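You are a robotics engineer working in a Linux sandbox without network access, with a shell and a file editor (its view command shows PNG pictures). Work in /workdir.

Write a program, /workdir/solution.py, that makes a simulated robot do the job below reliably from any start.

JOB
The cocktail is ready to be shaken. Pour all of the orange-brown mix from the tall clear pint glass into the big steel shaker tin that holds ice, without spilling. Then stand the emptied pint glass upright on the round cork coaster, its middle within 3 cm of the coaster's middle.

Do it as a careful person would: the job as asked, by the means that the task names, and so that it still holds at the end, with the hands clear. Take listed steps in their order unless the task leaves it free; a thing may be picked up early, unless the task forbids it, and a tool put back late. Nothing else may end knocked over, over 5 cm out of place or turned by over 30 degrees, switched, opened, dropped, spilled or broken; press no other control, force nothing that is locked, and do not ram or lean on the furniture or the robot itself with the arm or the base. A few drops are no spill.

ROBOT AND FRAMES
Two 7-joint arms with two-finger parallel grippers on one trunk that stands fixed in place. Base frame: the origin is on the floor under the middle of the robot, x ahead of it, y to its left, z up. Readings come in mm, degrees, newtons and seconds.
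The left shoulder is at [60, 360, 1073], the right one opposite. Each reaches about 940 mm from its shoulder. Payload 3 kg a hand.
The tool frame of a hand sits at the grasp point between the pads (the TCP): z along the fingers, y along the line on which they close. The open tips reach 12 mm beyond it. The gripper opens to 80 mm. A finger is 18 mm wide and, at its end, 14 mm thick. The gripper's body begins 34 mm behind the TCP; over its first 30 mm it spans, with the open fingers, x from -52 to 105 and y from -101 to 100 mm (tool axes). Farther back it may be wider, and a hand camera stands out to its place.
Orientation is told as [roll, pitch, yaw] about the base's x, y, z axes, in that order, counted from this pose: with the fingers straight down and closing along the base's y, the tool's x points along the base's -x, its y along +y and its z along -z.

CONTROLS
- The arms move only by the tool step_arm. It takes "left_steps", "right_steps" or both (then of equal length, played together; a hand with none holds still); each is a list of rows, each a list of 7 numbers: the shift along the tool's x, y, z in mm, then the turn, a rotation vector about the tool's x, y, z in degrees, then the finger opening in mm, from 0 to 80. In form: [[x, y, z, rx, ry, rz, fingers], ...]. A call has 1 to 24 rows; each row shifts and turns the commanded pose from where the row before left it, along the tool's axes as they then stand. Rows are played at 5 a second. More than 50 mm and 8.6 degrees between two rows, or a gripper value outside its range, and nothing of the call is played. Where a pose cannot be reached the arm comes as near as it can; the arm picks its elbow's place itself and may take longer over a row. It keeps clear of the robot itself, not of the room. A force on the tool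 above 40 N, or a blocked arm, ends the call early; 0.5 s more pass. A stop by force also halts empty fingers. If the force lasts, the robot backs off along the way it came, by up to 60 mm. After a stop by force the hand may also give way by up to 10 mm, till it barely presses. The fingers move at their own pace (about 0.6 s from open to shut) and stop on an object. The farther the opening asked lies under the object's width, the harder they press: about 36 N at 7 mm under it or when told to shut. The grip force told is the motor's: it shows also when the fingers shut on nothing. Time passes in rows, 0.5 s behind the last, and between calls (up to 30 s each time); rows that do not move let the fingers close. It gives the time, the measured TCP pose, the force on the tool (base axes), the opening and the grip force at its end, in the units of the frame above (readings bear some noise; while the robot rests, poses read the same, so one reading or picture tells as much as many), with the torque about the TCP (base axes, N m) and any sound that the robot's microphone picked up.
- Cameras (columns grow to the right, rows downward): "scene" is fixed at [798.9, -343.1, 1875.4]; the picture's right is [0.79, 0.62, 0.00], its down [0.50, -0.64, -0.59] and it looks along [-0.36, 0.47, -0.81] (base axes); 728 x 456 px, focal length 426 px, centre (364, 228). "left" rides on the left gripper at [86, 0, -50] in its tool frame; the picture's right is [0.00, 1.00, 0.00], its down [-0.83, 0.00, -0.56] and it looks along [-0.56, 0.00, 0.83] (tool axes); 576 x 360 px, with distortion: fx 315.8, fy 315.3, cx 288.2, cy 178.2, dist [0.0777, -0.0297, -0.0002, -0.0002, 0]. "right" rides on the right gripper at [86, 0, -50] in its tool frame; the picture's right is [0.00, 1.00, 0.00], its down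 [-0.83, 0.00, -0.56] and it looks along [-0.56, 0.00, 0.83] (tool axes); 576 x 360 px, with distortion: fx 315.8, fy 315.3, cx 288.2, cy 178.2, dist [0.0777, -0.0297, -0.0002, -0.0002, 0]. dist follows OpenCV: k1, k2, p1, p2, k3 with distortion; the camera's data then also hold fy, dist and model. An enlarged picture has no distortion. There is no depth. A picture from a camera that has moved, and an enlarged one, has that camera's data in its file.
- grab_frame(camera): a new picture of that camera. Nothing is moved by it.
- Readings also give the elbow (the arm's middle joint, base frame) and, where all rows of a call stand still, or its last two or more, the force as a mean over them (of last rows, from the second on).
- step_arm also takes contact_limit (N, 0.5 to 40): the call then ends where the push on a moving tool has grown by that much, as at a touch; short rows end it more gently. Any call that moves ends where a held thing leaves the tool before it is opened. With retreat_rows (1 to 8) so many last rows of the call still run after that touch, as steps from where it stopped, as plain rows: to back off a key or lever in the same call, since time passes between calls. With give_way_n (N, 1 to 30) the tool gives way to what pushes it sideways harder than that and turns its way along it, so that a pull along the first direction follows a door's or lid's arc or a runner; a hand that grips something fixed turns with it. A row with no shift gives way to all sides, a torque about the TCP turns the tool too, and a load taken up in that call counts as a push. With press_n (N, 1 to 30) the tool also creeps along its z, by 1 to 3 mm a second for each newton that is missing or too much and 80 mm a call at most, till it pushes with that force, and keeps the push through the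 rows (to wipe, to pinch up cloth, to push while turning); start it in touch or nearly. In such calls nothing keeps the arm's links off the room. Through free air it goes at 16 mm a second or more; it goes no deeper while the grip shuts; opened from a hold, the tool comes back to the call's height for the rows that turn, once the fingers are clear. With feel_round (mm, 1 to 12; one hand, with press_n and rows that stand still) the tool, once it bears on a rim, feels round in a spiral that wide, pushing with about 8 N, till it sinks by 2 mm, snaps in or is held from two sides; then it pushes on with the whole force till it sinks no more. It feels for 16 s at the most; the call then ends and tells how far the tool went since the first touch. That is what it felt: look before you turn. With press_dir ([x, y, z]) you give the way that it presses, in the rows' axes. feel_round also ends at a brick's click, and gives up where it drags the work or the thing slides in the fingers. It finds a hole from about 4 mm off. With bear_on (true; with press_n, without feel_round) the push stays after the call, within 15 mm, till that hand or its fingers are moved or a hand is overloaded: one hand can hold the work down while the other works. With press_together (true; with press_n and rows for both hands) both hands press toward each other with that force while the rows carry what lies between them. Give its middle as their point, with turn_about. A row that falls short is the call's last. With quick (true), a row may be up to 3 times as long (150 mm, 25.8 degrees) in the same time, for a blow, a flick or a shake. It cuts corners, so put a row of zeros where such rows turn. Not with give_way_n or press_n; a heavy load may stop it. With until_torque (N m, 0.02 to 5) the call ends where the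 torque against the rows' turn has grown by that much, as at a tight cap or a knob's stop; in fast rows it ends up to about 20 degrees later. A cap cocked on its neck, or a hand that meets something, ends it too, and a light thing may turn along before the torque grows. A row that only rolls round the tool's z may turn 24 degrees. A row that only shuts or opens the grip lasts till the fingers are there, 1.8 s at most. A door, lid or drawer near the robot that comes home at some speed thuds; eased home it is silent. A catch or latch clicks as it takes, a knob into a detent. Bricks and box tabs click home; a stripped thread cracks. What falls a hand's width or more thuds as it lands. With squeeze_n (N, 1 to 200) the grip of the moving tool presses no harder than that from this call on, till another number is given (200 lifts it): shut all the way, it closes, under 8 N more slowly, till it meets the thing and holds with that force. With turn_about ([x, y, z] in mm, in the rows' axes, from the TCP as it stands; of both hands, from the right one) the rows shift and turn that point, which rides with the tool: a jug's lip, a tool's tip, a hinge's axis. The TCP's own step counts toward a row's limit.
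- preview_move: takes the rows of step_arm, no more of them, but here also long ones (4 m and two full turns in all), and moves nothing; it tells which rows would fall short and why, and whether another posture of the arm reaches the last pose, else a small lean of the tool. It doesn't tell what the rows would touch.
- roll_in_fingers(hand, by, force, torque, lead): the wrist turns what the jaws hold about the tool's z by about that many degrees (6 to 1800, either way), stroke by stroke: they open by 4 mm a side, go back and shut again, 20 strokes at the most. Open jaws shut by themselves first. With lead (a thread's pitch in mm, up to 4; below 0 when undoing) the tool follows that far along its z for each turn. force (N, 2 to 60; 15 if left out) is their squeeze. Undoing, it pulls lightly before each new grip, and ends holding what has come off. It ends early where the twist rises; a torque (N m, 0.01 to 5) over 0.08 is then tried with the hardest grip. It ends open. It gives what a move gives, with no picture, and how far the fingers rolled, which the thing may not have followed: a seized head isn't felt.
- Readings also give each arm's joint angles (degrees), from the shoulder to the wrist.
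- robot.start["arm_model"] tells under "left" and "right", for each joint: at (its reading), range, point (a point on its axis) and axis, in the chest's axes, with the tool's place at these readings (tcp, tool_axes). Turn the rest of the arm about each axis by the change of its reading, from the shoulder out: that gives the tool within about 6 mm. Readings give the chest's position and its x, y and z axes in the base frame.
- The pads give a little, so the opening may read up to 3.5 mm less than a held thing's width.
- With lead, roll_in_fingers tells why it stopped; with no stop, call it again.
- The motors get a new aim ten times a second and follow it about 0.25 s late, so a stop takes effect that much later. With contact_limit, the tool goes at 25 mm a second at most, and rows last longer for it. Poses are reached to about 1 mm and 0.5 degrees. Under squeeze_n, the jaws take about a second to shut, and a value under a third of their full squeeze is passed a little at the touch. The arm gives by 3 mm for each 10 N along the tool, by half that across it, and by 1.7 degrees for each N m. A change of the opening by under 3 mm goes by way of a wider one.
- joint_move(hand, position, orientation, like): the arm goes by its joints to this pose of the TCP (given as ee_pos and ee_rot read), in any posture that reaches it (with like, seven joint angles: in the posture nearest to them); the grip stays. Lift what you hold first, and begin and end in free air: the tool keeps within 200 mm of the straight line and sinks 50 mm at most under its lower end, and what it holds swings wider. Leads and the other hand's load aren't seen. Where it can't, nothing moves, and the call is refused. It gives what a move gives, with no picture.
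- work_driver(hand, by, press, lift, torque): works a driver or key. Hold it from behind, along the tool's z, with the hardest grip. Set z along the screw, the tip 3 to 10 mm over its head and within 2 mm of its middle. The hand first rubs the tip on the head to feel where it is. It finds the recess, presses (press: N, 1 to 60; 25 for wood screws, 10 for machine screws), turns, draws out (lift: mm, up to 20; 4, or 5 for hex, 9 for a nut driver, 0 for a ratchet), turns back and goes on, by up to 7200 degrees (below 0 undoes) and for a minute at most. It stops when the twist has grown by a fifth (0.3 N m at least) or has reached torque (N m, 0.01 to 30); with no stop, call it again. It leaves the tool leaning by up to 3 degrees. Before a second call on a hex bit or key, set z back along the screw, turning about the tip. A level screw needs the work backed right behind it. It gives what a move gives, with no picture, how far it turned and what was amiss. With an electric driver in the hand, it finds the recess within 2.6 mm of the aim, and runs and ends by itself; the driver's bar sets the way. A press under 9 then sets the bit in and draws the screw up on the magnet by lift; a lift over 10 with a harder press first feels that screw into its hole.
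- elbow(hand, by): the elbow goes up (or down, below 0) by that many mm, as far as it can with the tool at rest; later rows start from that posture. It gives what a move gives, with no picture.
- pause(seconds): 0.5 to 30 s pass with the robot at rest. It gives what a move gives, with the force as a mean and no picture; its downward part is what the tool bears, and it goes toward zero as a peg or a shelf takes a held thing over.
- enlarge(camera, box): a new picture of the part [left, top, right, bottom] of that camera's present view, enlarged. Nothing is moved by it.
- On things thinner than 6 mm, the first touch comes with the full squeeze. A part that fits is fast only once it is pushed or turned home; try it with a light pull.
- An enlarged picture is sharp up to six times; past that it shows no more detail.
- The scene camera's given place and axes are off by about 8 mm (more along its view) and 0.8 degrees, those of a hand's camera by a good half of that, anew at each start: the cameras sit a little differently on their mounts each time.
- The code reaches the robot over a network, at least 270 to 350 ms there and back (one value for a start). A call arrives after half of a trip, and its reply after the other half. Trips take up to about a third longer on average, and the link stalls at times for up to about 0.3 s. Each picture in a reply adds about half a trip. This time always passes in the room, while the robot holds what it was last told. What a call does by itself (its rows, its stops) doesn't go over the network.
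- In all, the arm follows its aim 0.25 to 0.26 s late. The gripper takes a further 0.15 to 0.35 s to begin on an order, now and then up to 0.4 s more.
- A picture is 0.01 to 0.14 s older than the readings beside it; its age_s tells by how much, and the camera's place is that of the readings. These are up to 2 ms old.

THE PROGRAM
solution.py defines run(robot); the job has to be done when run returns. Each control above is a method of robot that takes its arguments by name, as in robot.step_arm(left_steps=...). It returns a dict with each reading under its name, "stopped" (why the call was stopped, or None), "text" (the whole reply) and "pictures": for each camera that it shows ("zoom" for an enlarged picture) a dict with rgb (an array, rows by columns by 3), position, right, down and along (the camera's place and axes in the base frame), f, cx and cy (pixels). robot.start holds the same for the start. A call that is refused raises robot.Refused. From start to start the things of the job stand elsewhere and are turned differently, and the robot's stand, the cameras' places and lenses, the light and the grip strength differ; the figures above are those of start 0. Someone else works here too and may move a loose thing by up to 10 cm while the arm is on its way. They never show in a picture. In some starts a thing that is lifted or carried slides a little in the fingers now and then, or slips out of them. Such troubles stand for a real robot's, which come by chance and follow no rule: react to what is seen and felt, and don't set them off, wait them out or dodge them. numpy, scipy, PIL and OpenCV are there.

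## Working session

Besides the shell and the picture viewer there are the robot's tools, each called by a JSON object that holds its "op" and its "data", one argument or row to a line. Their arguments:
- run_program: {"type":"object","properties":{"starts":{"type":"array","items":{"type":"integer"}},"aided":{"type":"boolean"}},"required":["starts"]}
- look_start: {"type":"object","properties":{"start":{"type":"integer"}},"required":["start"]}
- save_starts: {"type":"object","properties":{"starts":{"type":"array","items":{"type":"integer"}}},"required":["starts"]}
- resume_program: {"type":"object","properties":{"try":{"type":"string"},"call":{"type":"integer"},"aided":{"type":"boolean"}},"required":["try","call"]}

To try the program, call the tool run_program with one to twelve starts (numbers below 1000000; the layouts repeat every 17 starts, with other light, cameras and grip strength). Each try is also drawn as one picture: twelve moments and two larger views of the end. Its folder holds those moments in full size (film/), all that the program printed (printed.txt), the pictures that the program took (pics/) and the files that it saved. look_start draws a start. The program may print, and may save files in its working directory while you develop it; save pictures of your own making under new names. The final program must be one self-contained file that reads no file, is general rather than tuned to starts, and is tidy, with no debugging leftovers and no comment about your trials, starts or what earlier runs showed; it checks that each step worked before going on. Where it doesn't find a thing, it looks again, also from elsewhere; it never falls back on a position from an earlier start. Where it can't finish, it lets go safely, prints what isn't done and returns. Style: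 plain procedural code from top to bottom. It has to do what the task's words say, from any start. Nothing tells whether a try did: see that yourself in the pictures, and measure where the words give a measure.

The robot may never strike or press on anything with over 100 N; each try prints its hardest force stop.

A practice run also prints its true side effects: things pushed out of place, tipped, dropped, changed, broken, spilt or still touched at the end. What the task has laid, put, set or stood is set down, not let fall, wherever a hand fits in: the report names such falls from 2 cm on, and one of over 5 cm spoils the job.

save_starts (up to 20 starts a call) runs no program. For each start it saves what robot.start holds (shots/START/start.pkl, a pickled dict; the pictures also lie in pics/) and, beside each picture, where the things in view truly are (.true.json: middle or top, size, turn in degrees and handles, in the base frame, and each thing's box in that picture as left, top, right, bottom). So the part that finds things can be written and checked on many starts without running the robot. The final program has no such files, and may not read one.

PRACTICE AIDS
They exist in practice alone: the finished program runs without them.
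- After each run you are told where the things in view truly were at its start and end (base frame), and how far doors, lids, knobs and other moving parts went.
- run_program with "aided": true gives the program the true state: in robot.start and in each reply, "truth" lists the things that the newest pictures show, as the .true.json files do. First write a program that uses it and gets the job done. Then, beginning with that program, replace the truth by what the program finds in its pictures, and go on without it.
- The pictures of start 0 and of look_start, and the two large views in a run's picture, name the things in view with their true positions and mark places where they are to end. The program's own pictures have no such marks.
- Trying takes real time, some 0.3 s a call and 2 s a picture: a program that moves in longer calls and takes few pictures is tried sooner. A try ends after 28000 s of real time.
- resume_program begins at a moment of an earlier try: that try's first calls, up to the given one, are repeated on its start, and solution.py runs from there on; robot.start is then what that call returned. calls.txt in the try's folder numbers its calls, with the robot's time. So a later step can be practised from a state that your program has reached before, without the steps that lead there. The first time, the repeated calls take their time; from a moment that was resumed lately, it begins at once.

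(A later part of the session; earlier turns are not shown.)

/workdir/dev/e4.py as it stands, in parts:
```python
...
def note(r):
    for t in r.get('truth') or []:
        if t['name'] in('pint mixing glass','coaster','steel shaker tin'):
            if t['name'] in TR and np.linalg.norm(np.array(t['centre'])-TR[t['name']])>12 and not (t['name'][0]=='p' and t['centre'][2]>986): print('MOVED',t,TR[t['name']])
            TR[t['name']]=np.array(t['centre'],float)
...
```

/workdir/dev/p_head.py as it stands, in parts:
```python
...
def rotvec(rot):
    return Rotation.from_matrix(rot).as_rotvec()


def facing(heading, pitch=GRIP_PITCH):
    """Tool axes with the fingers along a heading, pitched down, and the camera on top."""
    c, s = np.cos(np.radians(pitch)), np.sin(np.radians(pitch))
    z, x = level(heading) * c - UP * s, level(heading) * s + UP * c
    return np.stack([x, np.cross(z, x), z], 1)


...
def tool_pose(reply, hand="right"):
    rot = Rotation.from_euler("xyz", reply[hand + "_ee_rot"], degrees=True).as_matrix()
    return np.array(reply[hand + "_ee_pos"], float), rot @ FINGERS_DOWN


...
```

View /workdir/dev/v.png

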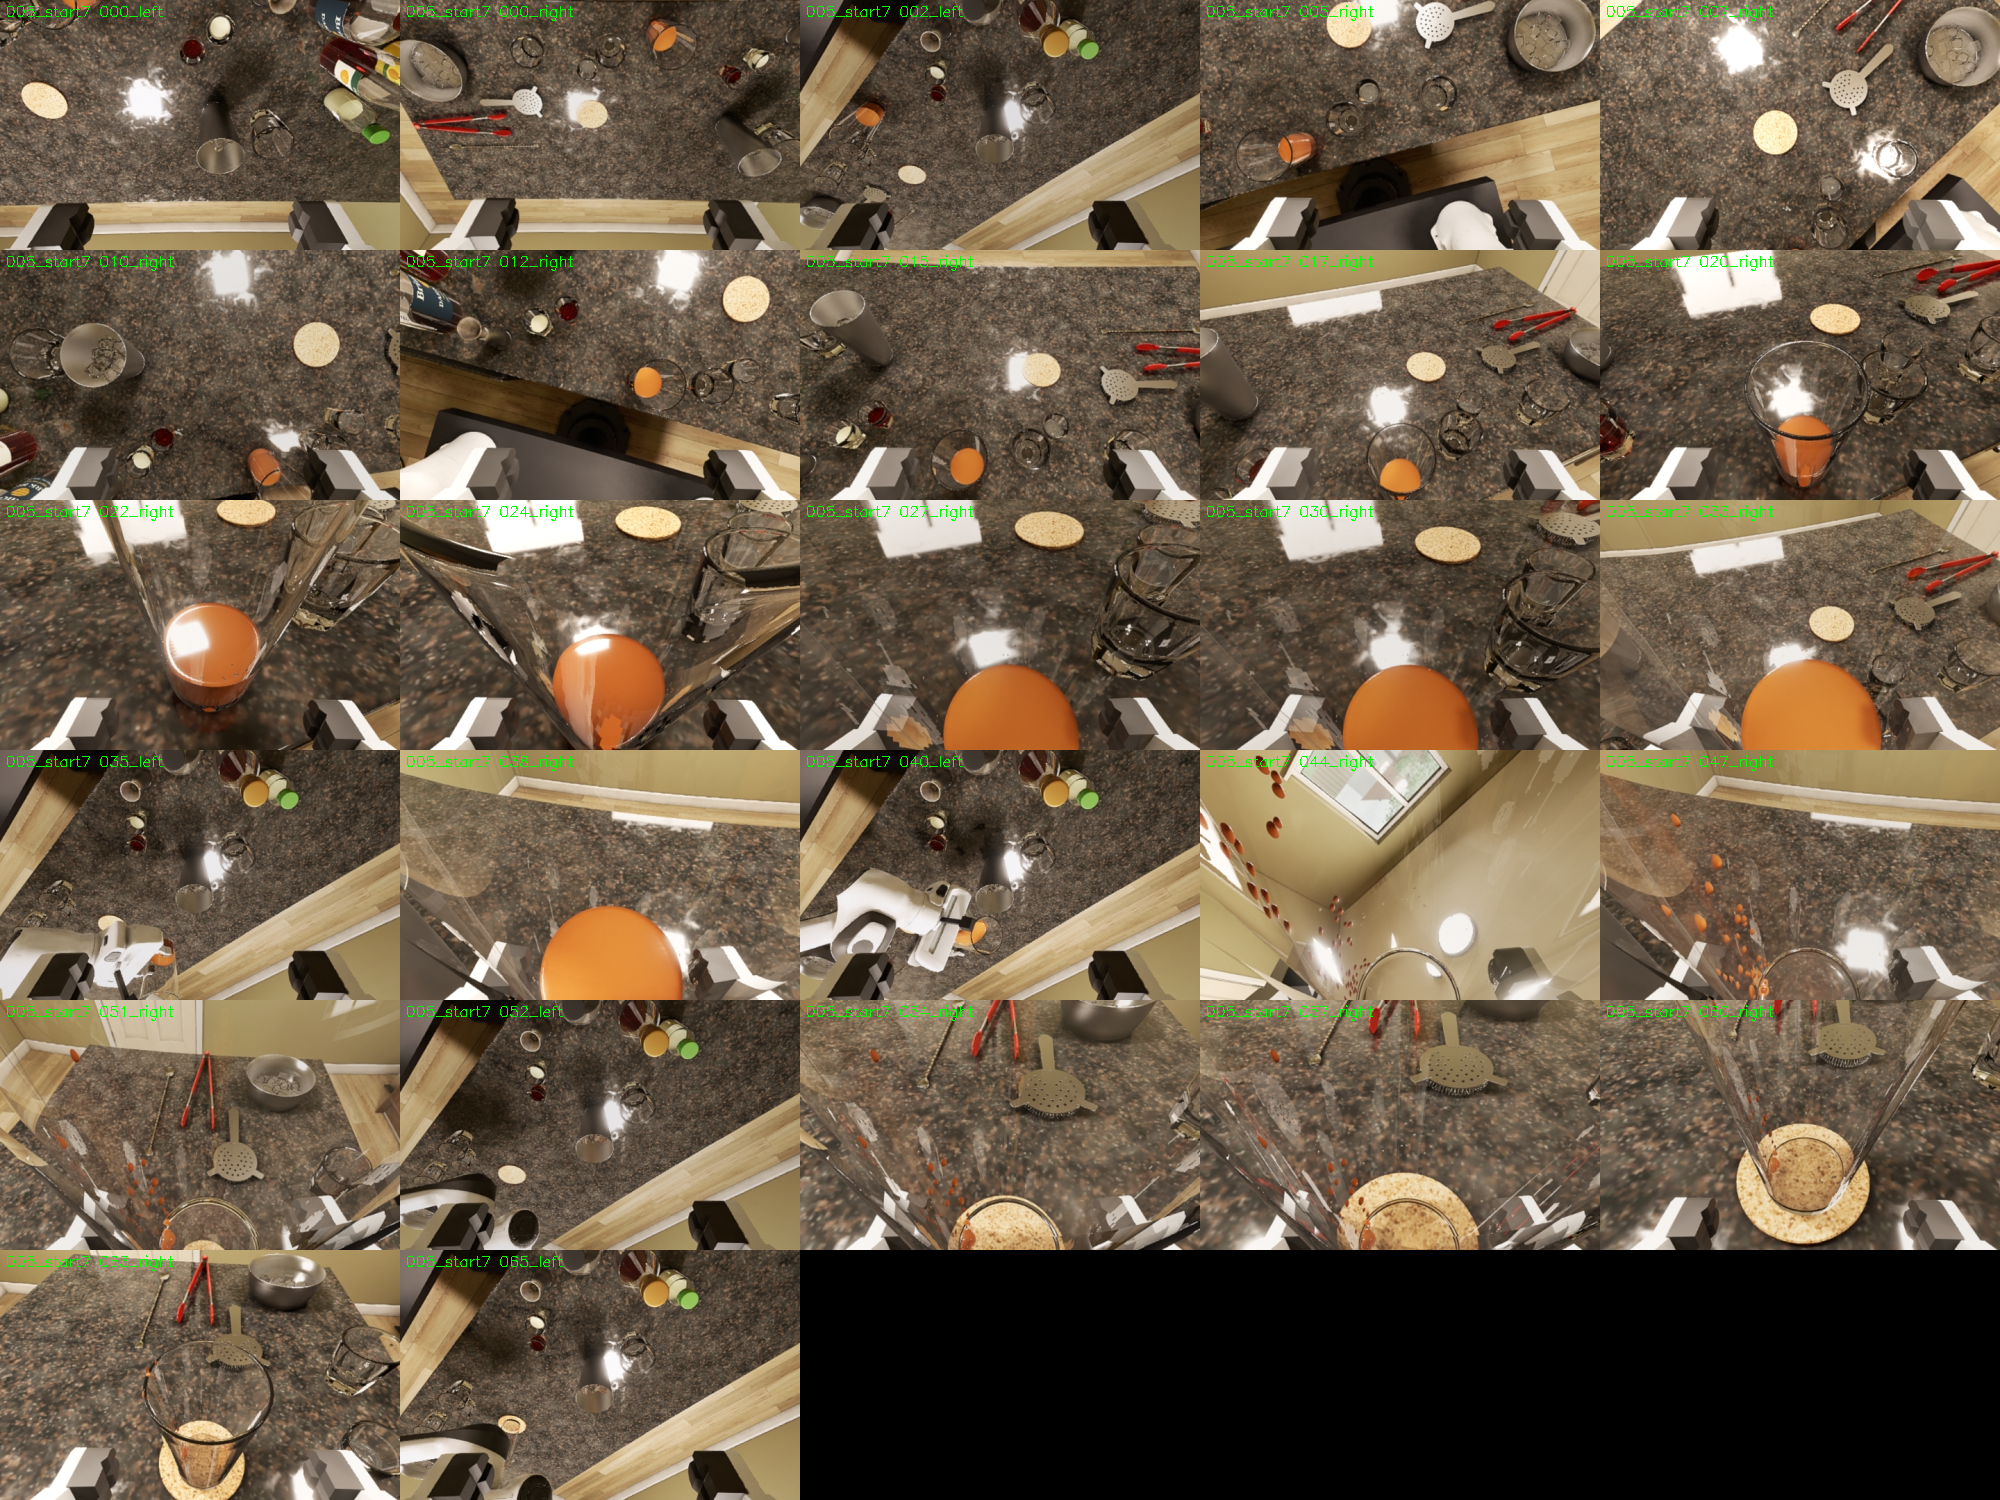

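```bash
cd /workdir; cat > dev/t1.py <<'E'
exec(open('dev/p_head.py').read());import pickle
np.set_printoptions(linewidth=200,suppress=True,precision=1)
for s in (1,2,7,10,14):
    D=pickle.load(open(f'runs/005_start{s}/log.pkl','rb'));L=[l for l in D['log'] if l['tag'].startswith('survey')]
    for i,(x,y,h,p) in enumerate([(400,-260,-15,56),(620,-260,-45,56),(620,60,-10,56),(400,60,15,56),(360,-100,0,28)]):
        R=facing(h,p);t=np.array([x,y,1420.])-R@[86,0,-50]
        m=tool_pose(L[i]['now'])
        if i==0: cmd=(t,R)
        else: cmd=(cmd[0]+cmd[1]@pm[1].T@(t-pm[0]),cmd[1]@pm[1].T@R)
        print(s,i,'vs target',m[0]-t,np.degrees(rotvec(m[1]@R.T)),'  vs chain',m[0]-cmd[0],np.degrees(rotvec(m[1]@cmd[1].T)))
        pm=m
E
python3 dev/t1.py
```

```text
1 0 vs target [0.1 0.2 0.4] [ 0.1 -0.   0.1]   vs chain [0.1 0.2 0.4] [ 0.1 -0.   0.1]
1 1 vs target [-2.2 -2.3 -0.3] [ 0.2  0.1 -0. ]   vs chain [-2.1 -1.9  0.3] [0.3 0.1 0. ]
1 2 vs target [2.3 1.3 0.2] [-0.1 -0.1 -0.1]   vs chain [ 0.1 -0.7  2. ] [ 0.2 -0.  -0. ]
1 3 vs target [-0.5 -1.6 -0.3] [-0.4  0.1 -0.1]   vs chain [-0.4 -2.1  1.6] [-0.2  0.1 -0.2]
1 4 vs target [ 0.5  1.6 -0.9] [ 0.5 -0.   0.4]   vs chain [-0.4 -0.5  1.2] [0.3 0.1 0.2]
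2 0 vs target [ 0.1  0.2 -0.4] [-0.  -0.   0.2]   vs chain [ 0.1  0.2 -0.4] [-0.  -0.   0.2]
2 1 vs target [-0.7  0.5 -0.6] [ 0.  -0.2 -0.5]   vs chain [-0.7  1.4 -0.9] [ 0.  -0.2 -0.3]
2 2 vs target [-0.5 -3.1 -0.2] [-0.1  0.   0.3]   vs chain [ 0.3 -1.6 -0.9] [-0.  -0.2  0.1]
2 3 vs target [2.2 1.6 3.2] [0.1 0.4 0. ]   vs chain [ 2.5 -0.2  1.7] [0.  0.3 0.1]
2 4 vs target [-3.   0.2 -2.8] [-0.2 -0.1  0. ]   vs chain [-0.4 -0.  -1.2] [-0.2  0.2  0.1]
7 0 vs target [-0.2 -0.2 -0.6] [-0.1 -0.1 -0.2]   vs chain [-0.2 -0.2 -0.6] [-0.1 -0.1 -0.2]
7 1 vs target [-0.5 -0.6  0.9] [0.1 0.3 0.1]   vs chain [-0.6 -1.5  0.7] [-0.   0.3 -0.1]
7 2 vs target [-0.1  1.3  0.2] [ 0.  -0.3 -0.1]   vs chain [-0.4 -0.2  0.9] [ 0.  -0.1 -0.2]
7 3 vs target [-0.  -2.1 -0.3] [0.1 0.2 0.2]   vs chain [-0.5 -1.5  0.4] [0.1 0.2 0. ]
7 4 vs target [ 0.2  0.7 -1.4] [-0.1 -0.1  0.2]   vs chain [-0.3 -0.8 -1.3] [-0.   0.1  0.2]
10 0 vs target [-0.1 -0.2  0.1] [ 0.1  0.1 -0. ]   vs chain [-0.1 -0.2  0.1] [ 0.1  0.1 -0. ]
10 1 vs target [-1.8  0.6  0.7] [ 0.2  0.2 -0.2]   vs chain [-1.9  0.2  0.6] [ 0.3  0.3 -0.2]
10 2 vs target [-3.3 -0.3  0.2] [-0.5 -0.3  0.2]   vs chain [-3.9 -0.1  2.6] [-0.2 -0.  -0. ]
10 3 vs target [ 4.7  0.2 -4.3] [ 0.1  0.1 -0.1]   vs chain [ 0.7  0.2 -1.8] [-0.1  0.1 -0.2]
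10 4 vs target [ 2.2 -2.4  3.4] [0.2 0.3 0.2]   vs chain [ 2.5 -2.2  1.9] [0.1 0.4 0.1]
14 0 vs target [-0.2  0.3 -0.6] [-0.1  0.1  0. ]   vs chain [-0.2  0.3 -0.6] [-0.1  0.1  0. ]
14 1 vs target [ 1.5 -0.3  1.9] [-0.1 -0.1 -0.2]   vs chain [1.3 0.1 0.9] [-0.2 -0.  -0.2]
14 2 vs target [-3.9  1.8  0.4] [ 0.2  0.1 -0.2]   vs chain [-1.8  1.9  0.3] [-0.   0.  -0.3]
14 3 vs target [ 0.7 -3.   1.1] [-0.   0.1  0.2]   vs chain [-1.3  0.2  1.6] [-0.   0.1 -0.1]
14 4 vs target [ 2.3 -1.5 -0.1] [ 0.1 -0.   0.1]   vs chain [ 0.6 -1.3  1.6] [ 0.1  0.1 -0.1]
```

```bash
cd /workdir; cat > dev/p_cam.py <<'E'
# ---------------------------------------------------------------- cameras

def camera(picture, mount=np.zeros(6)):
    """A picture with its camera's data, corrected by the mount's shift and turn (in camera axes)."""
    axes = np.stack([picture["right"], picture["down"], picture["along"]], 1)
    return {"rgb": picture["rgb"], "place": picture["position"] + axes @ mount[:3],
            "axes": axes @ cv2.Rodrigues(np.radians(mount[3:]))[0],
            "lens": np.array([[picture["f"], 0, picture["cx"]], [0, picture.get("fy", picture["f"]), picture["cy"]],
                              [0, 0, 1.0]]),
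            "dist": np.array(picture.get("dist", np.zeros(5)), float)}


def project(view, points):
    """The pixels of points; those behind the camera or far aside land outside the picture."""
    local = (np.asarray(points, float) - view["place"]) @ view["axes"]
    depth = np.maximum(local[..., 2], 1e-6)
    x, y = local[..., 0] / depth, local[..., 1] / depth
    rr = np.minimum(x * x + y * y, 1.5)
    k1, k2, p1, p2, k3 = view["dist"]
    scale = 1 + rr * (k1 + rr * (k2 + rr * k3))
    x, y = np.clip(x, -3, 3), np.clip(y, -3, 3)
    x, y = x * scale + 2 * p1 * x * y + p2 * (rr + 2 * x * x), y * scale + p1 * (rr + 2 * y * y) + 2 * p2 * x * y
    lens = view["lens"]
    return np.stack([lens[0, 0] * x + lens[0, 2] - 0.5, lens[1, 1] * y + lens[1, 2] - 0.5], -1)


def sight_lines(view, pixels):
    """The directions in which pixels look, in camera axes."""
    flat = cv2.undistortPoints(np.asarray(pixels, float).reshape(-1, 1, 2) + 0.5, view["lens"], view["dist"])
    return np.c_[flat.reshape(-1, 2), np.ones(len(flat))]


def on_level(view, lines, height):
    """Where sight lines meet a level plane."""
    rays = lines @ view["axes"].T
    return view["place"] + rays * ((height - view["place"][2]) / np.minimum(rays[:, 2], -1e-3))[:, None]


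def sample(image, pixels):
    """An image's values at a table of pixels."""
    return cv2.remap(image, pixels[..., 0].astype(np.float32), pixels[..., 1].astype(np.float32), cv2.INTER_LINEAR)


def gray(rgb):
    return cv2.cvtColor(rgb, cv2.COLOR_RGB2GRAY)


def shown(view, pixels):
    """Whether pixels lie in a hand camera's picture and clear of the two fingers in its lower corners."""
    rows, cols = view["rgb"].shape[:2]
    u, v = pixels[..., 0], pixels[..., 1]
    lens = view["lens"]
    fingers = ((v - lens[1, 2]) / lens[1, 1] > 0.27) & (np.abs(u - lens[0, 2]) / lens[0, 0] > 0.33)
    return (u > 1) & (u < cols - 2) & (v > 1) & (v < rows - 2) & ~fingers


def features(picture):
    """The sight lines and descriptors of the specks in a hand camera's picture."""
    view = camera(picture)
    points, descriptors = cv2.SIFT_create(2500, contrastThreshold=0.01).detectAndCompute(gray(picture["rgb"]), None)
    if descriptors is None:
        return np.zeros((0, 3)), np.zeros((0, 128), np.float32)
    pixels = np.array([p.pt for p in points]) - 0.25
    keep = shown(view, pixels)
    return sight_lines(view, pixels)[keep], descriptors[keep]


def match(first, second):
    """The pairs of sight lines that show the same speck in two pictures."""
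    if min(len(first[0]), len(second[0])) < 2:
        return np.zeros((0, 3)), np.zeros((0, 3))
    pairs = [(a.queryIdx, a.trainIdx) for a, b in cv2.BFMatcher().knnMatch(first[1], second[1], k=2)
             if a.distance < 0.75 * b.distance]
    pairs = np.array(pairs, int).reshape(-1, 2)
    return first[0][pairs[:, 0]], second[0][pairs[:, 1]]


def calibrate(pictures, specks):
    """The counter's height and the camera's mount, from specks of the counter seen in several pictures."""
    pairs = [(pictures[i], pictures[j], *match(specks[i], specks[j])) for j in range(len(pictures)) for i in range(j)]

    def misses(x):
        return np.concatenate([(on_level(camera(a, x[1:]), lines_a, x[0]) - on_level(camera(b, x[1:]), lines_b, x[0]))
                               [:, :2] for a, b, lines_a, lines_b in pairs])

    top = min(p["position"][2] for p in pictures)
    height = max(np.arange(top - 900, top - 200, 5.0),
                 key=lambda z: (np.linalg.norm(misses(np.r_[z, np.zeros(6)]), axis=1) < 10).sum())
    x = np.r_[height, np.zeros(6)]
    for reach in (25.0, 5.0, 2.5):
        good = np.linalg.norm(misses(x), axis=1) < reach
        if good.sum() < 100:
            return None
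        x = least_squares(lambda x: np.r_[misses(x)[good].ravel(), x[1:4] / 6, x[4:] / 0.6], x, loss="soft_l1").x
    return x[0], x[1:]


def locate_camera(picture, views, specks, counter):
    """The mount of another camera, from specks of the counter that known views show too."""
    own = features(picture)
    pairs = [(view, *match(own, theirs)) for view, theirs in zip(views, specks)]
    lines = np.concatenate([mine for _, mine, _ in pairs])
    places = np.concatenate([on_level(view, theirs, counter) for view, _, theirs in pairs])

    def misses(mount):
        return (on_level(camera(picture, mount), lines, counter) - places)[:, :2]

    mount = np.zeros(6)
    for reach in (30.0, 6.0, 3.0):
        good = np.linalg.norm(misses(mount), axis=1) < reach
        if good.sum() < 15:
            return None
        mount = least_squares(lambda m: np.r_[misses(m)[good].ravel(), m[:3] / 5, m[3:] / 0.5], mount,
                              loss="soft_l1").x
    return mount


E
cat > dev/t2.py <<'E'
exec(open('dev/p_head.py').read());exec(open('dev/p_cam.py').read());import pickle,time
np.set_printoptions(linewidth=200,suppress=True,precision=2)
CAL={}
for s in (1,2,3,7,10,14):
    D=pickle.load(open(f'runs/005_start{s}/log.pkl','rb'));L=[l['pic'] for l in D['log'] if l['tag'].startswith('survey')]
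    P=[D['start']['pictures']['right']]+L
    t=time.time();F=[features(p) for p in P]
    z,m=calibrate(P,F);print(s,z,m,time.time()-t)
    V=[camera(p,m) for p in P]
    st=[]
    for j in range(6):
        for i in range(j):
            a,b=match(F[i],F[j]);e=np.linalg.norm(on_level(V[i],a,z)-on_level(V[j],b,z),axis=1);st.append('%d%d:%d/%.1f'%(i,j,(e<2.5).sum(),np.median(e[e<2.5]) if (e<2.5).any() else 0))
    print('   ',*st)
    ml=locate_camera(D['log'][0]['pic'],V,F,z);print('   left',ml,locate_camera(D['start']['pictures']['left'],V,F,z))
    print('   w/o start',*calibrate(P[1:],F[1:]))
    CAL[s]=(z,m,ml)
pickle.dump(CAL,open('dev/cal.pkl','wb'))
E
python3 dev/t2.py
```

```text
1 910.042743508194 [ 2.85  2.61  3.67 -0.16 -0.47 -0.13] 3.1371068954467773
    01:328/0.3 02:150/0.3 12:318/0.2 03:131/0.5 13:301/0.3 23:357/0.3 04:171/0.4 14:334/0.2 24:176/0.2 34:367/0.3 05:518/0.5 15:213/0.3 25:195/0.4 35:264/0.4 45:169/0.4
   left [ 1.79  1.96 -6.78  0.21  0.45 -0.43] [ 0.88  2.39 -7.04  0.24  0.55 -0.41]
   w/o start 909.9023845879626 [ 2.51  2.33  3.79 -0.2  -0.44 -0.14]
2 909.8628587349947 [ 2.9   5.67  3.1   0.27 -0.11  0.1 ] 3.7484734058380127
    01:247/0.3 02:235/0.5 12:364/0.4 03:186/0.4 13:335/0.3 23:370/0.2 04:142/0.3 14:329/0.3 24:150/0.3 34:377/0.3 05:441/0.5 15:206/0.3 25:200/0.4 35:282/0.4 45:195/0.2
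   left [-0.83 -1.32 -1.18  0.22  0.2   0.  ] [-0.8  -0.19 -1.24  0.25  0.13 -0.02]
   w/o start 909.7822334776639 [ 2.6   6.2   3.1   0.33 -0.12  0.07]
3 910.681895889011 [ 0.69 -3.27  1.64  0.34  0.48  0.17] 3.156527519226074
    01:348/0.3 02:164/0.4 12:386/0.3 03:175/0.3 13:334/0.2 23:371/0.2 04:230/0.3 14:461/0.3 24:192/0.2 34:361/0.3 05:642/0.4 15:230/0.3 25:214/0.5 35:206/0.3 45:203/0.3
   left [-0.21 -2.13 -5.6   0.12 -0.04 -0.5 ] [-0.02 -2.75 -5.76  0.08 -0.07 -0.49]
   w/o start 910.7516348831077 [ 0.4  -3.51  1.43  0.33  0.5   0.16]
7 910.1271729629981 [-6.08  1.44  5.14  0.48  0.33 -0.56] 2.9501209259033203
    01:357/0.3 02:192/0.5 12:359/0.4 03:172/0.5 13:363/0.3 23:358/0.2 04:178/0.3 14:415/0.3 24:180/0.3 34:385/0.3 05:516/0.4 15:224/0.3 25:211/0.6 35:328/0.6 45:204/0.4
   left [ 2.94  1.74  9.41 -0.28  0.49  0.35] [ 2.99  2.13  9.55 -0.32  0.51  0.32]
   w/o start 910.2013165522096 [-5.55  1.32  5.33  0.43  0.33 -0.54]
10 909.6512318325317 [-1.59  0.33 -3.85  0.15 -0.48 -0.04] 2.9454360008239746
    01:243/0.3 02:229/0.6 12:356/0.6 03:227/0.3 13:273/0.2 23:395/0.5 04:145/0.4 14:370/0.4 24:227/0.2 34:359/0.3 05:824/0.4 15:182/0.4 25:158/0.7 35:172/0.6 45:164/0.5
   left [-1.89 -2.48 -6.72  0.29  0.17  0.02] [-1.79 -3.46 -5.9   0.15  0.17  0.03]
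   w/o start 909.8260569888564 [-1.82 -0.19 -4.35  0.15 -0.48 -0.03]
14 910.8566595904208 [0.63 1.26 4.55 0.11 0.12 0.34] 3.0665125846862793
    01:266/0.4 02:248/0.4 12:323/0.3 03:186/0.6 13:334/0.3 23:363/0.4 04:166/0.4 14:383/0.4 24:207/0.2 34:367/0.4 05:481/0.6 15:281/0.3 25:270/0.4 35:313/0.4 45:260/0.3
   left [ 4.52  2.52 -4.09  0.43 -0.64  0.2 ] [ 3.1   1.53 -3.37  0.36 -0.54  0.23]
   w/o start 910.8738103058098 [0.24 0.79 4.51 0.07 0.17 0.35]
```

```bash
cd /workdir; cat > dev/t3.py <<'E'
exec(open('dev/p_head.py').read());exec(open('dev/p_cam.py').read());import pickle,time
CAL=pickle.load(open('dev/cal.pkl','rb'))
CL=np.array([(434,-156,37,79),(481,-211,27,66),(438,-345,37,79),(466,214,27,66),(505,161,27,66),(412,298,22,122),(430,428,42,263),(530,478,37,306),(690,335,48,100),(675,215,48,178),(450,-620,90,70)],float)
X,Y=np.meshgrid(np.arange(220,940,2.),np.arange(-600,520,2.),indexing='ij')
out=[]
for s in (7,10,14):
    D=pickle.load(open(f'runs/005_start{s}/log.pkl','rb'));L=[l['pic'] for l in D['log'] if l['tag'].startswith('survey')]
    z,m,ml=CAL[s]
    V=[camera(p,m) for p in [D['start']['pictures']['right']]+L]+[camera(D['start']['pictures']['left'],ml),camera(D['log'][0]['pic'],ml)]
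    G=np.stack([X,Y,X*0+z],-1)
    O=[];M=[];C=[]
    blur=lambda a,s:cv2.GaussianBlur(a,(0,0),s)
    for v in V:
        px=project(v,G);g=np.log(sample(gray(v['rgb']).astype(np.float32),px)+10);M.append(shown(v,px));C.append(sample(v['rgb'],px))
        h=blur(g,0.6)-blur(g,2.0);O.append(h)
    N=[]
    for j in range(len(V)):
        for i in range(j):
            n=blur(O[i]*O[j],2.2)/np.sqrt(blur(O[i]**2,2.2)*blur(O[j]**2,2.2)+1e-7)
            N.append(np.where(M[i]&M[j],n,-1))
    N=np.sort(N,0)
    Cm=np.array(C,float);Cm[~np.array(M)]=np.nan;med=np.nan_to_num(np.nanmedian(Cm,0)).astype(np.uint8)[...,::-1].copy()
    ims=[med]+[cv2.applyColorMap((np.clip((n-0.5)*2,0,1)*255).astype(np.uint8),cv2.COLORMAP_VIRIDIS) for n in (N[-1],N[-2])]
    T=D['log'][0]['truth']['steel shaker tin']
    for im in ims:
        for c in CL: cv2.circle(im,(int((c[1]+T[1]-215+600)/2),int((c[0]+T[0]-675-220)/2)),int(c[2]/2),(0,0,255),1)
    out.append(np.hstack(ims))
cv2.imwrite('dev/v.png',np.vstack(out))
E
python3 dev/t3.py 2>/dev/null
```

```text
(no output)
```

View /workdir/dev/v.png

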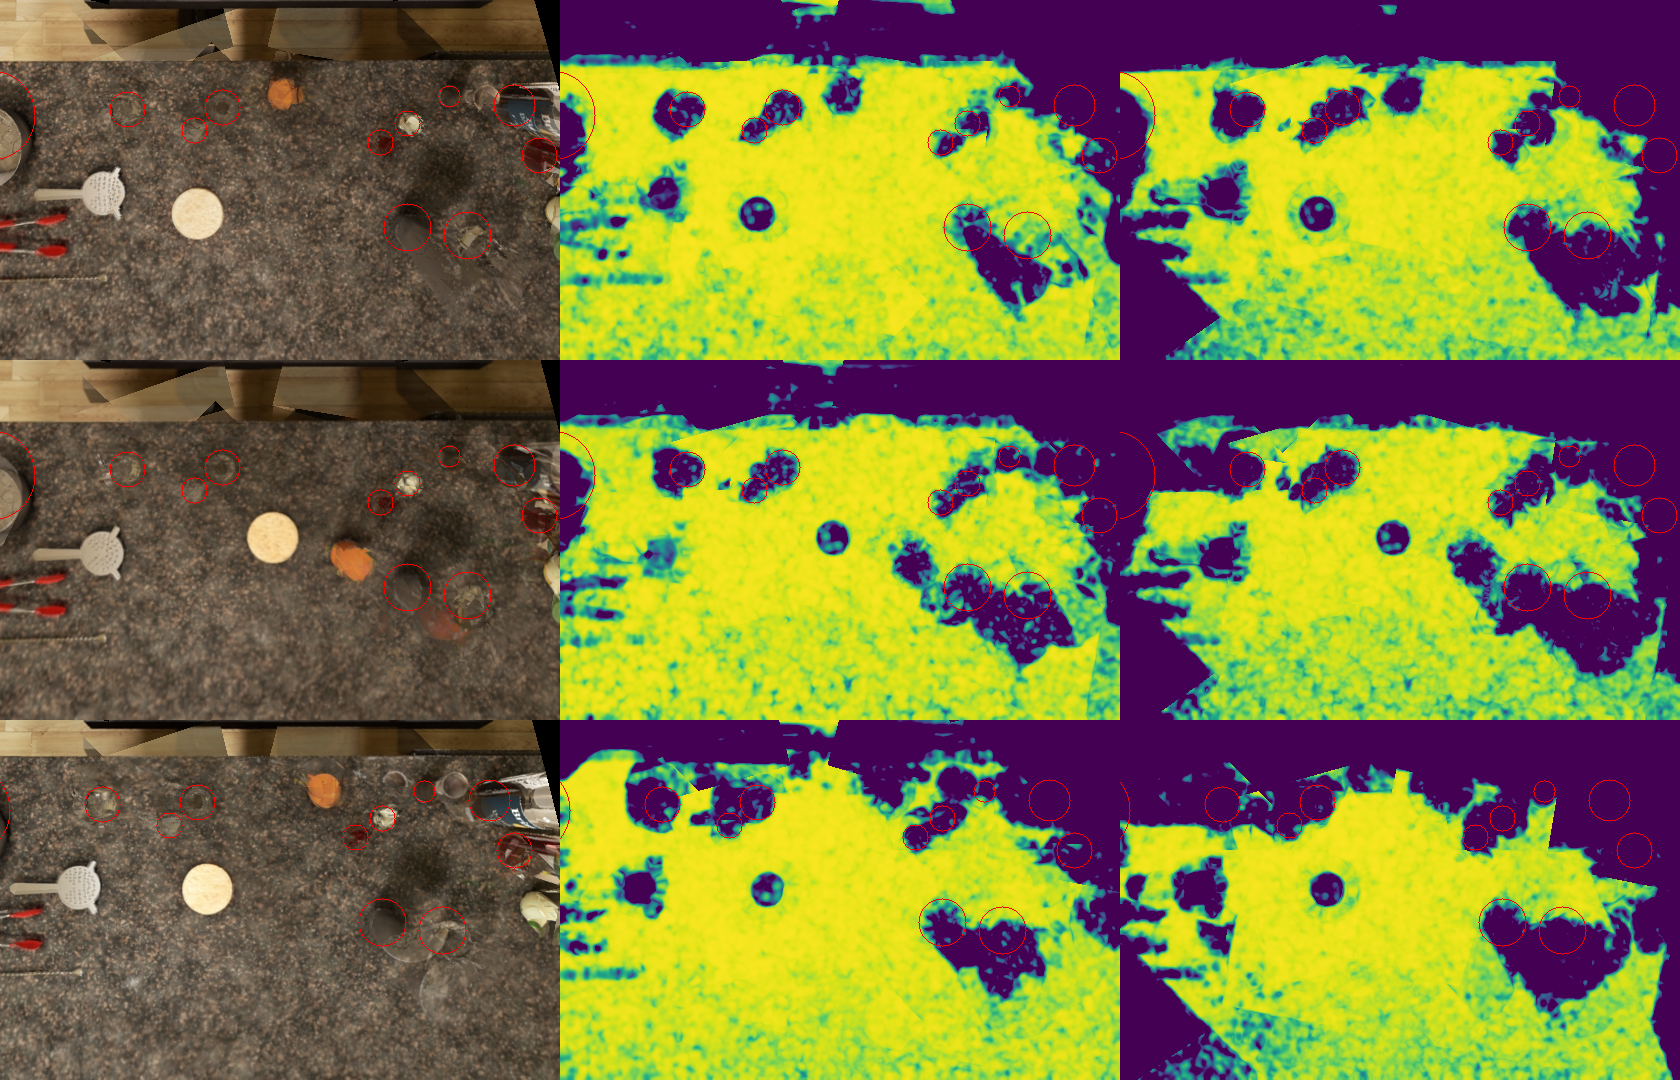

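```bash
cd /workdir; cat > dev/p_find.py <<'E'
# ---------------------------------------------------------------- finding the things

def blur(image, sigma):
    return cv2.GaussianBlur(image, (0, 0), sigma)


def patch(middle, reach, cell):
    """A square table of points on the level plane through a middle."""
    steps = np.arange(-int(reach / cell), int(reach / cell) + 1) * cell
    return middle + np.stack([*np.meshgrid(steps, steps, indexing="ij"), np.zeros((len(steps),) * 2)], -1)


def flat_view(view, points):
    """The colours that a view shows at a table of points, and where it shows them."""
    pixels = project(view, points)
    return sample(view["rgb"], pixels).astype(np.float32), shown(view, pixels)


def offsets(radius, cell):
    steps = np.arange(-int(radius / cell) - 1, int(radius / cell) + 2) * cell
    x, y = np.meshgrid(steps, steps, indexing="ij")
    return x + 1j * y


def around(image, kernel):
    """The kernel's weighted mean of an image round each cell."""
    kernel = (kernel / np.abs(kernel).sum()).astype(np.float32)
    return cv2.filter2D(image.astype(np.float32), -1, kernel, borderType=cv2.BORDER_CONSTANT)


def ring_votes(image, seen, cell, radii, width):
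    """For each cell, how well the image's edges run along circles round it, and how much of them is seen."""
    image = blur(image, 0.8)
    slope = cv2.Sobel(image, cv2.CV_32F, 0, 1) + 1j * cv2.Sobel(image, cv2.CV_32F, 1, 0)
    seen = cv2.erode(seen.astype(np.uint8), np.ones((5, 5))) > 0
    floor = np.median(np.abs(slope[seen])) if seen.any() else 1.0
    edges = np.where(seen, slope ** 2 / (np.abs(slope) ** 2 + floor ** 2 + 1e-6), 0)
    offset = offsets(max(radii) + 3 * width, cell)
    ring = sum(np.exp(-0.5 * ((np.abs(offset) - radius) / width) ** 2) for radius in radii)
    along = ring * np.exp(2j * np.angle(offset))
    votes = sum(around(e, k) * np.abs(k).sum() for e, k in ((edges.real, along.real), (edges.imag, along.imag)))
    return votes / ring.sum(), around(seen, ring)


def brightness(colours):
    return np.log(colours.mean(-1) + 15)


def rim_score(views, points, cell, radii, width):
    """For each point, how clearly the views show a level rim round it: about 0 for none, up to 1."""
    votes, shares = 0.0, 0.0
    for view in views:
        colours, seen = flat_view(view, points)
        vote, share = ring_votes(brightness(colours), seen, cell, radii, width)
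        votes, shares = votes + vote, shares + share
    return votes / np.maximum(shares, min(2.0, 0.8 * len(views)))


def peak(points, score):
    index = np.unravel_index(np.argmax(score), score.shape)
    return points[index], float(score[index])


def mix_colour(colours):
    """Where colours are the strong orange of the mix."""
    r, g, b = np.moveaxis(np.asarray(colours, np.float32), -1, 0)
    return (r > 90) & (b < 0.52 * r) & (g > b + 0.15 * (r - b)) & (g < b + 0.64 * (r - b))


def cork_colour(colours):
    """Where colours are the light tan of cork."""
    r, g, b = np.moveaxis(np.asarray(colours, np.float32), -1, 0)
    return (r > 150) & (b < 0.92 * r) & (b > 0.3 * r) & (g > b + 0.45 * (r - b))


E
cat > dev/t4.py <<'E'
for f in ('head','cam','find'): exec(open(f'dev/p_{f}.py').read())
import pickle,time
np.set_printoptions(linewidth=200,suppress=True,precision=1)
CAL=pickle.load(open('dev/cal.pkl','rb'))
out=[]
for s in (1,2,3,7,10,14):
    D=pickle.load(open(f'runs/005_start{s}/log.pkl','rb'));L=[l['pic'] for l in D['log'] if l['tag'].startswith('survey')]
    z,m,ml=CAL[s];tr=D['log'][0]['truth']
    V=[camera(p,m) for p in [D['start']['pictures']['right']]+L]
    ims=[]
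    for name,h,radii in (('steel shaker tin',178,[48]),('pint mixing glass',146,[42]),('coaster',6,[50])):
        t=time.time();P=patch(np.array([570,0,z+h]),440,2.);S=rim_score(V,P,2.,radii,1.5);p,v=peak(P,S)
        S2=np.where(np.linalg.norm(P-p,axis=-1)>20,S,0)
        print(s,name,(p-tr[name])[:2],'%.2f second %.2f'%(v,S2.max()),'%.1fs'%(time.time()-t),[round(float(rim_score([w],patch(p,60,2.),2.,radii,1.5)[28:33,28:33].max()),2) for w in V])
    for l in D['log']:
        if l['tag'] in('high','hover') and s!=3:
            v=camera(l['pic'],m);G=l['truth']['pint mixing glass']
            for h,radii,w in ((146,[42],1.5),(146,[40.3,43.5],0.6),(145.5,[40.3,43.5],0.6)):
                P=patch(np.r_[G[:2],z+h],60,.5);p,sc=peak(P,rim_score([v],P,.5,radii,w));print('     ',l['tag'],h,radii,(p-G)[:2],'%.2f'%sc,end='')
            print()
            if l['tag']=='hover':
                im=flat_view(v,patch(np.r_[G[:2],z+146],55,.3))[0][...,::-1].astype(np.uint8).copy();cv2.circle(im,(183,183),145,(0,255,0),1);ims.append(im)
        if l['tag'] in('low','near','in') and s!=3:
            v=camera(l['pic'],m);G=l['truth']['pint mixing glass']
            im=flat_view(v,patch(np.r_[G[:2],z+48],55,.3))[0][...,::-1].astype(np.uint8).copy();cv2.circle(im,(183,183),103,(0,255,0),1);ims.append(im)
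    if ims: out.append(np.vstack(ims))
cv2.imwrite('dev/v.png',np.hstack(out))
E
python3 dev/t4.py
```

```text
1 steel shaker tin [1. 1.] 0.67 second 0.18 0.5s [0.62, 0.0, 0.0, 0.72, 0.0, 0.77]
1 pint mixing glass [2. 0.] 0.49 second 0.24 0.5s [0.39, 0.43, 0.0, 0.39, 0.53, 0.52]
1 coaster [0. 1.] 0.83 second 0.32 0.5s [0.74, 0.94, 0.94, 0.95, 0.94, 0.76]
      high 146 [42] [0.5 0.5] 0.56      high 146 [40.3, 43.5] [0.5 1. ] 0.58      high 145.5 [40.3, 43.5] [0.5 1. ] 0.58
      hover 146 [42] [1.  0.5] 0.53      hover 146 [40.3, 43.5] [1.  0.5] 0.56      hover 145.5 [40.3, 43.5] [1.5 0.5] 0.55
2 steel shaker tin [-1. -1.] 0.68 second 0.17 0.6s [0.0, 0.0, 0.0, 0.75, 0.0, 0.79]
2 pint mixing glass [-1. -3.] 0.46 second 0.22 0.5s [0.0, 0.36, 0.0, 0.31, 0.49, 0.51]
2 coaster [-2.  0.] 0.85 second 0.33 0.4s [0.94, 0.87, 0.95, 0.95, 0.95, 0.72]
      high 146 [42] [ 0. -1.] 0.55      high 146 [40.3, 43.5] [-0.5 -0.5] 0.59      high 145.5 [40.3, 43.5] [ 0.  -0.5] 0.58
      hover 146 [42] [ 0. -1.] 0.52      hover 146 [40.3, 43.5] [ 1.5 -0.5] 0.50      hover 145.5 [40.3, 43.5] [ 2. -1.] 0.49
3 steel shaker tin [ 1. -1.] 0.74 second 0.21 0.5s [0.76, 0.0, 0.0, 0.75, 0.0, 0.55]
3 pint mixing glass [2. 0.] 0.31 second 0.26 0.4s [0.24, 0.0, 0.0, 0.43, 0.0, 0.24]
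3 coaster [1. 0.] 0.79 second 0.33 0.6s [0.7, 0.8, 0.96, 0.96, 0.95, 0.79]
7 steel shaker tin [-1.  1.] 0.73 second 0.20 0.6s [0.72, 0.0, 0.0, 0.77, 0.0, 0.82]
7 pint mixing glass [1. 0.] 0.51 second 0.26 0.5s [0.43, 0.43, 0.0, 0.1, 0.52, 0.58]
7 coaster [-1.  0.] 0.75 second 0.33 0.5s [0.66, 0.77, 0.94, 0.92, 0.93, 0.71]
      high 146 [42] [0. 0.] 0.56      high 146 [40.3, 43.5] [-0.5  0.5] 0.57      high 145.5 [40.3, 43.5] [0.  0.5] 0.56
      hover 146 [42] [-0.5  0. ] 0.49      hover 146 [40.3, 43.5] [0. 1.] 0.50      hover 145.5 [40.3, 43.5] [0.5 0.5] 0.49
10 steel shaker tin [ 1. -1.] 0.75 second 0.18 0.6s [0.48, 0.0, 0.0, 0.77, 0.0, 0.8]
10 pint mixing glass [-1. -2.] 0.37 second 0.29 0.7s [0.38, 0.0, 0.0, 0.45, 0.21, 0.33]
10 coaster [ 0. -2.] 0.92 second 0.37 0.7s [0.96, 0.97, 0.97, 0.97, 0.86, 0.96]
      high 146 [42] [0. 0.] 0.48      high 146 [40.3, 43.5] [ 0.  -0.5] 0.47      high 145.5 [40.3, 43.5] [ 0.  -0.5] 0.47
      hover 146 [42] [-1.   0.5] 0.47      hover 146 [40.3, 43.5] [-0.5  0. ] 0.47      hover 145.5 [40.3, 43.5] [-0.5  0.5] 0.46
14 steel shaker tin [-1.  1.] 0.78 second 0.17 0.5s [0.0, 0.0, 0.0, 0.79, 0.0, 0.78]
14 pint mixing glass [-3. -2.] 0.27 second 0.25 0.5s [0.0, 0.12, 0.0, 0.0, 0.43, 0.0]
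14 coaster [0. 0.] 0.87 second 0.31 0.4s [0.96, 0.95, 0.95, 0.95, 0.95, 0.74]
      high 146 [42] [-0.5  1. ] 0.53      high 146 [40.3, 43.5] [-1.  1.] 0.54      high 145.5 [40.3, 43.5] [-1.  1.] 0.53
      hover 146 [42] [-0.5  1. ] 0.47      hover 146 [40.3, 43.5] [-1.  1.] 0.47      hover 145.5 [40.3, 43.5] [-1.  1.] 0.47
```

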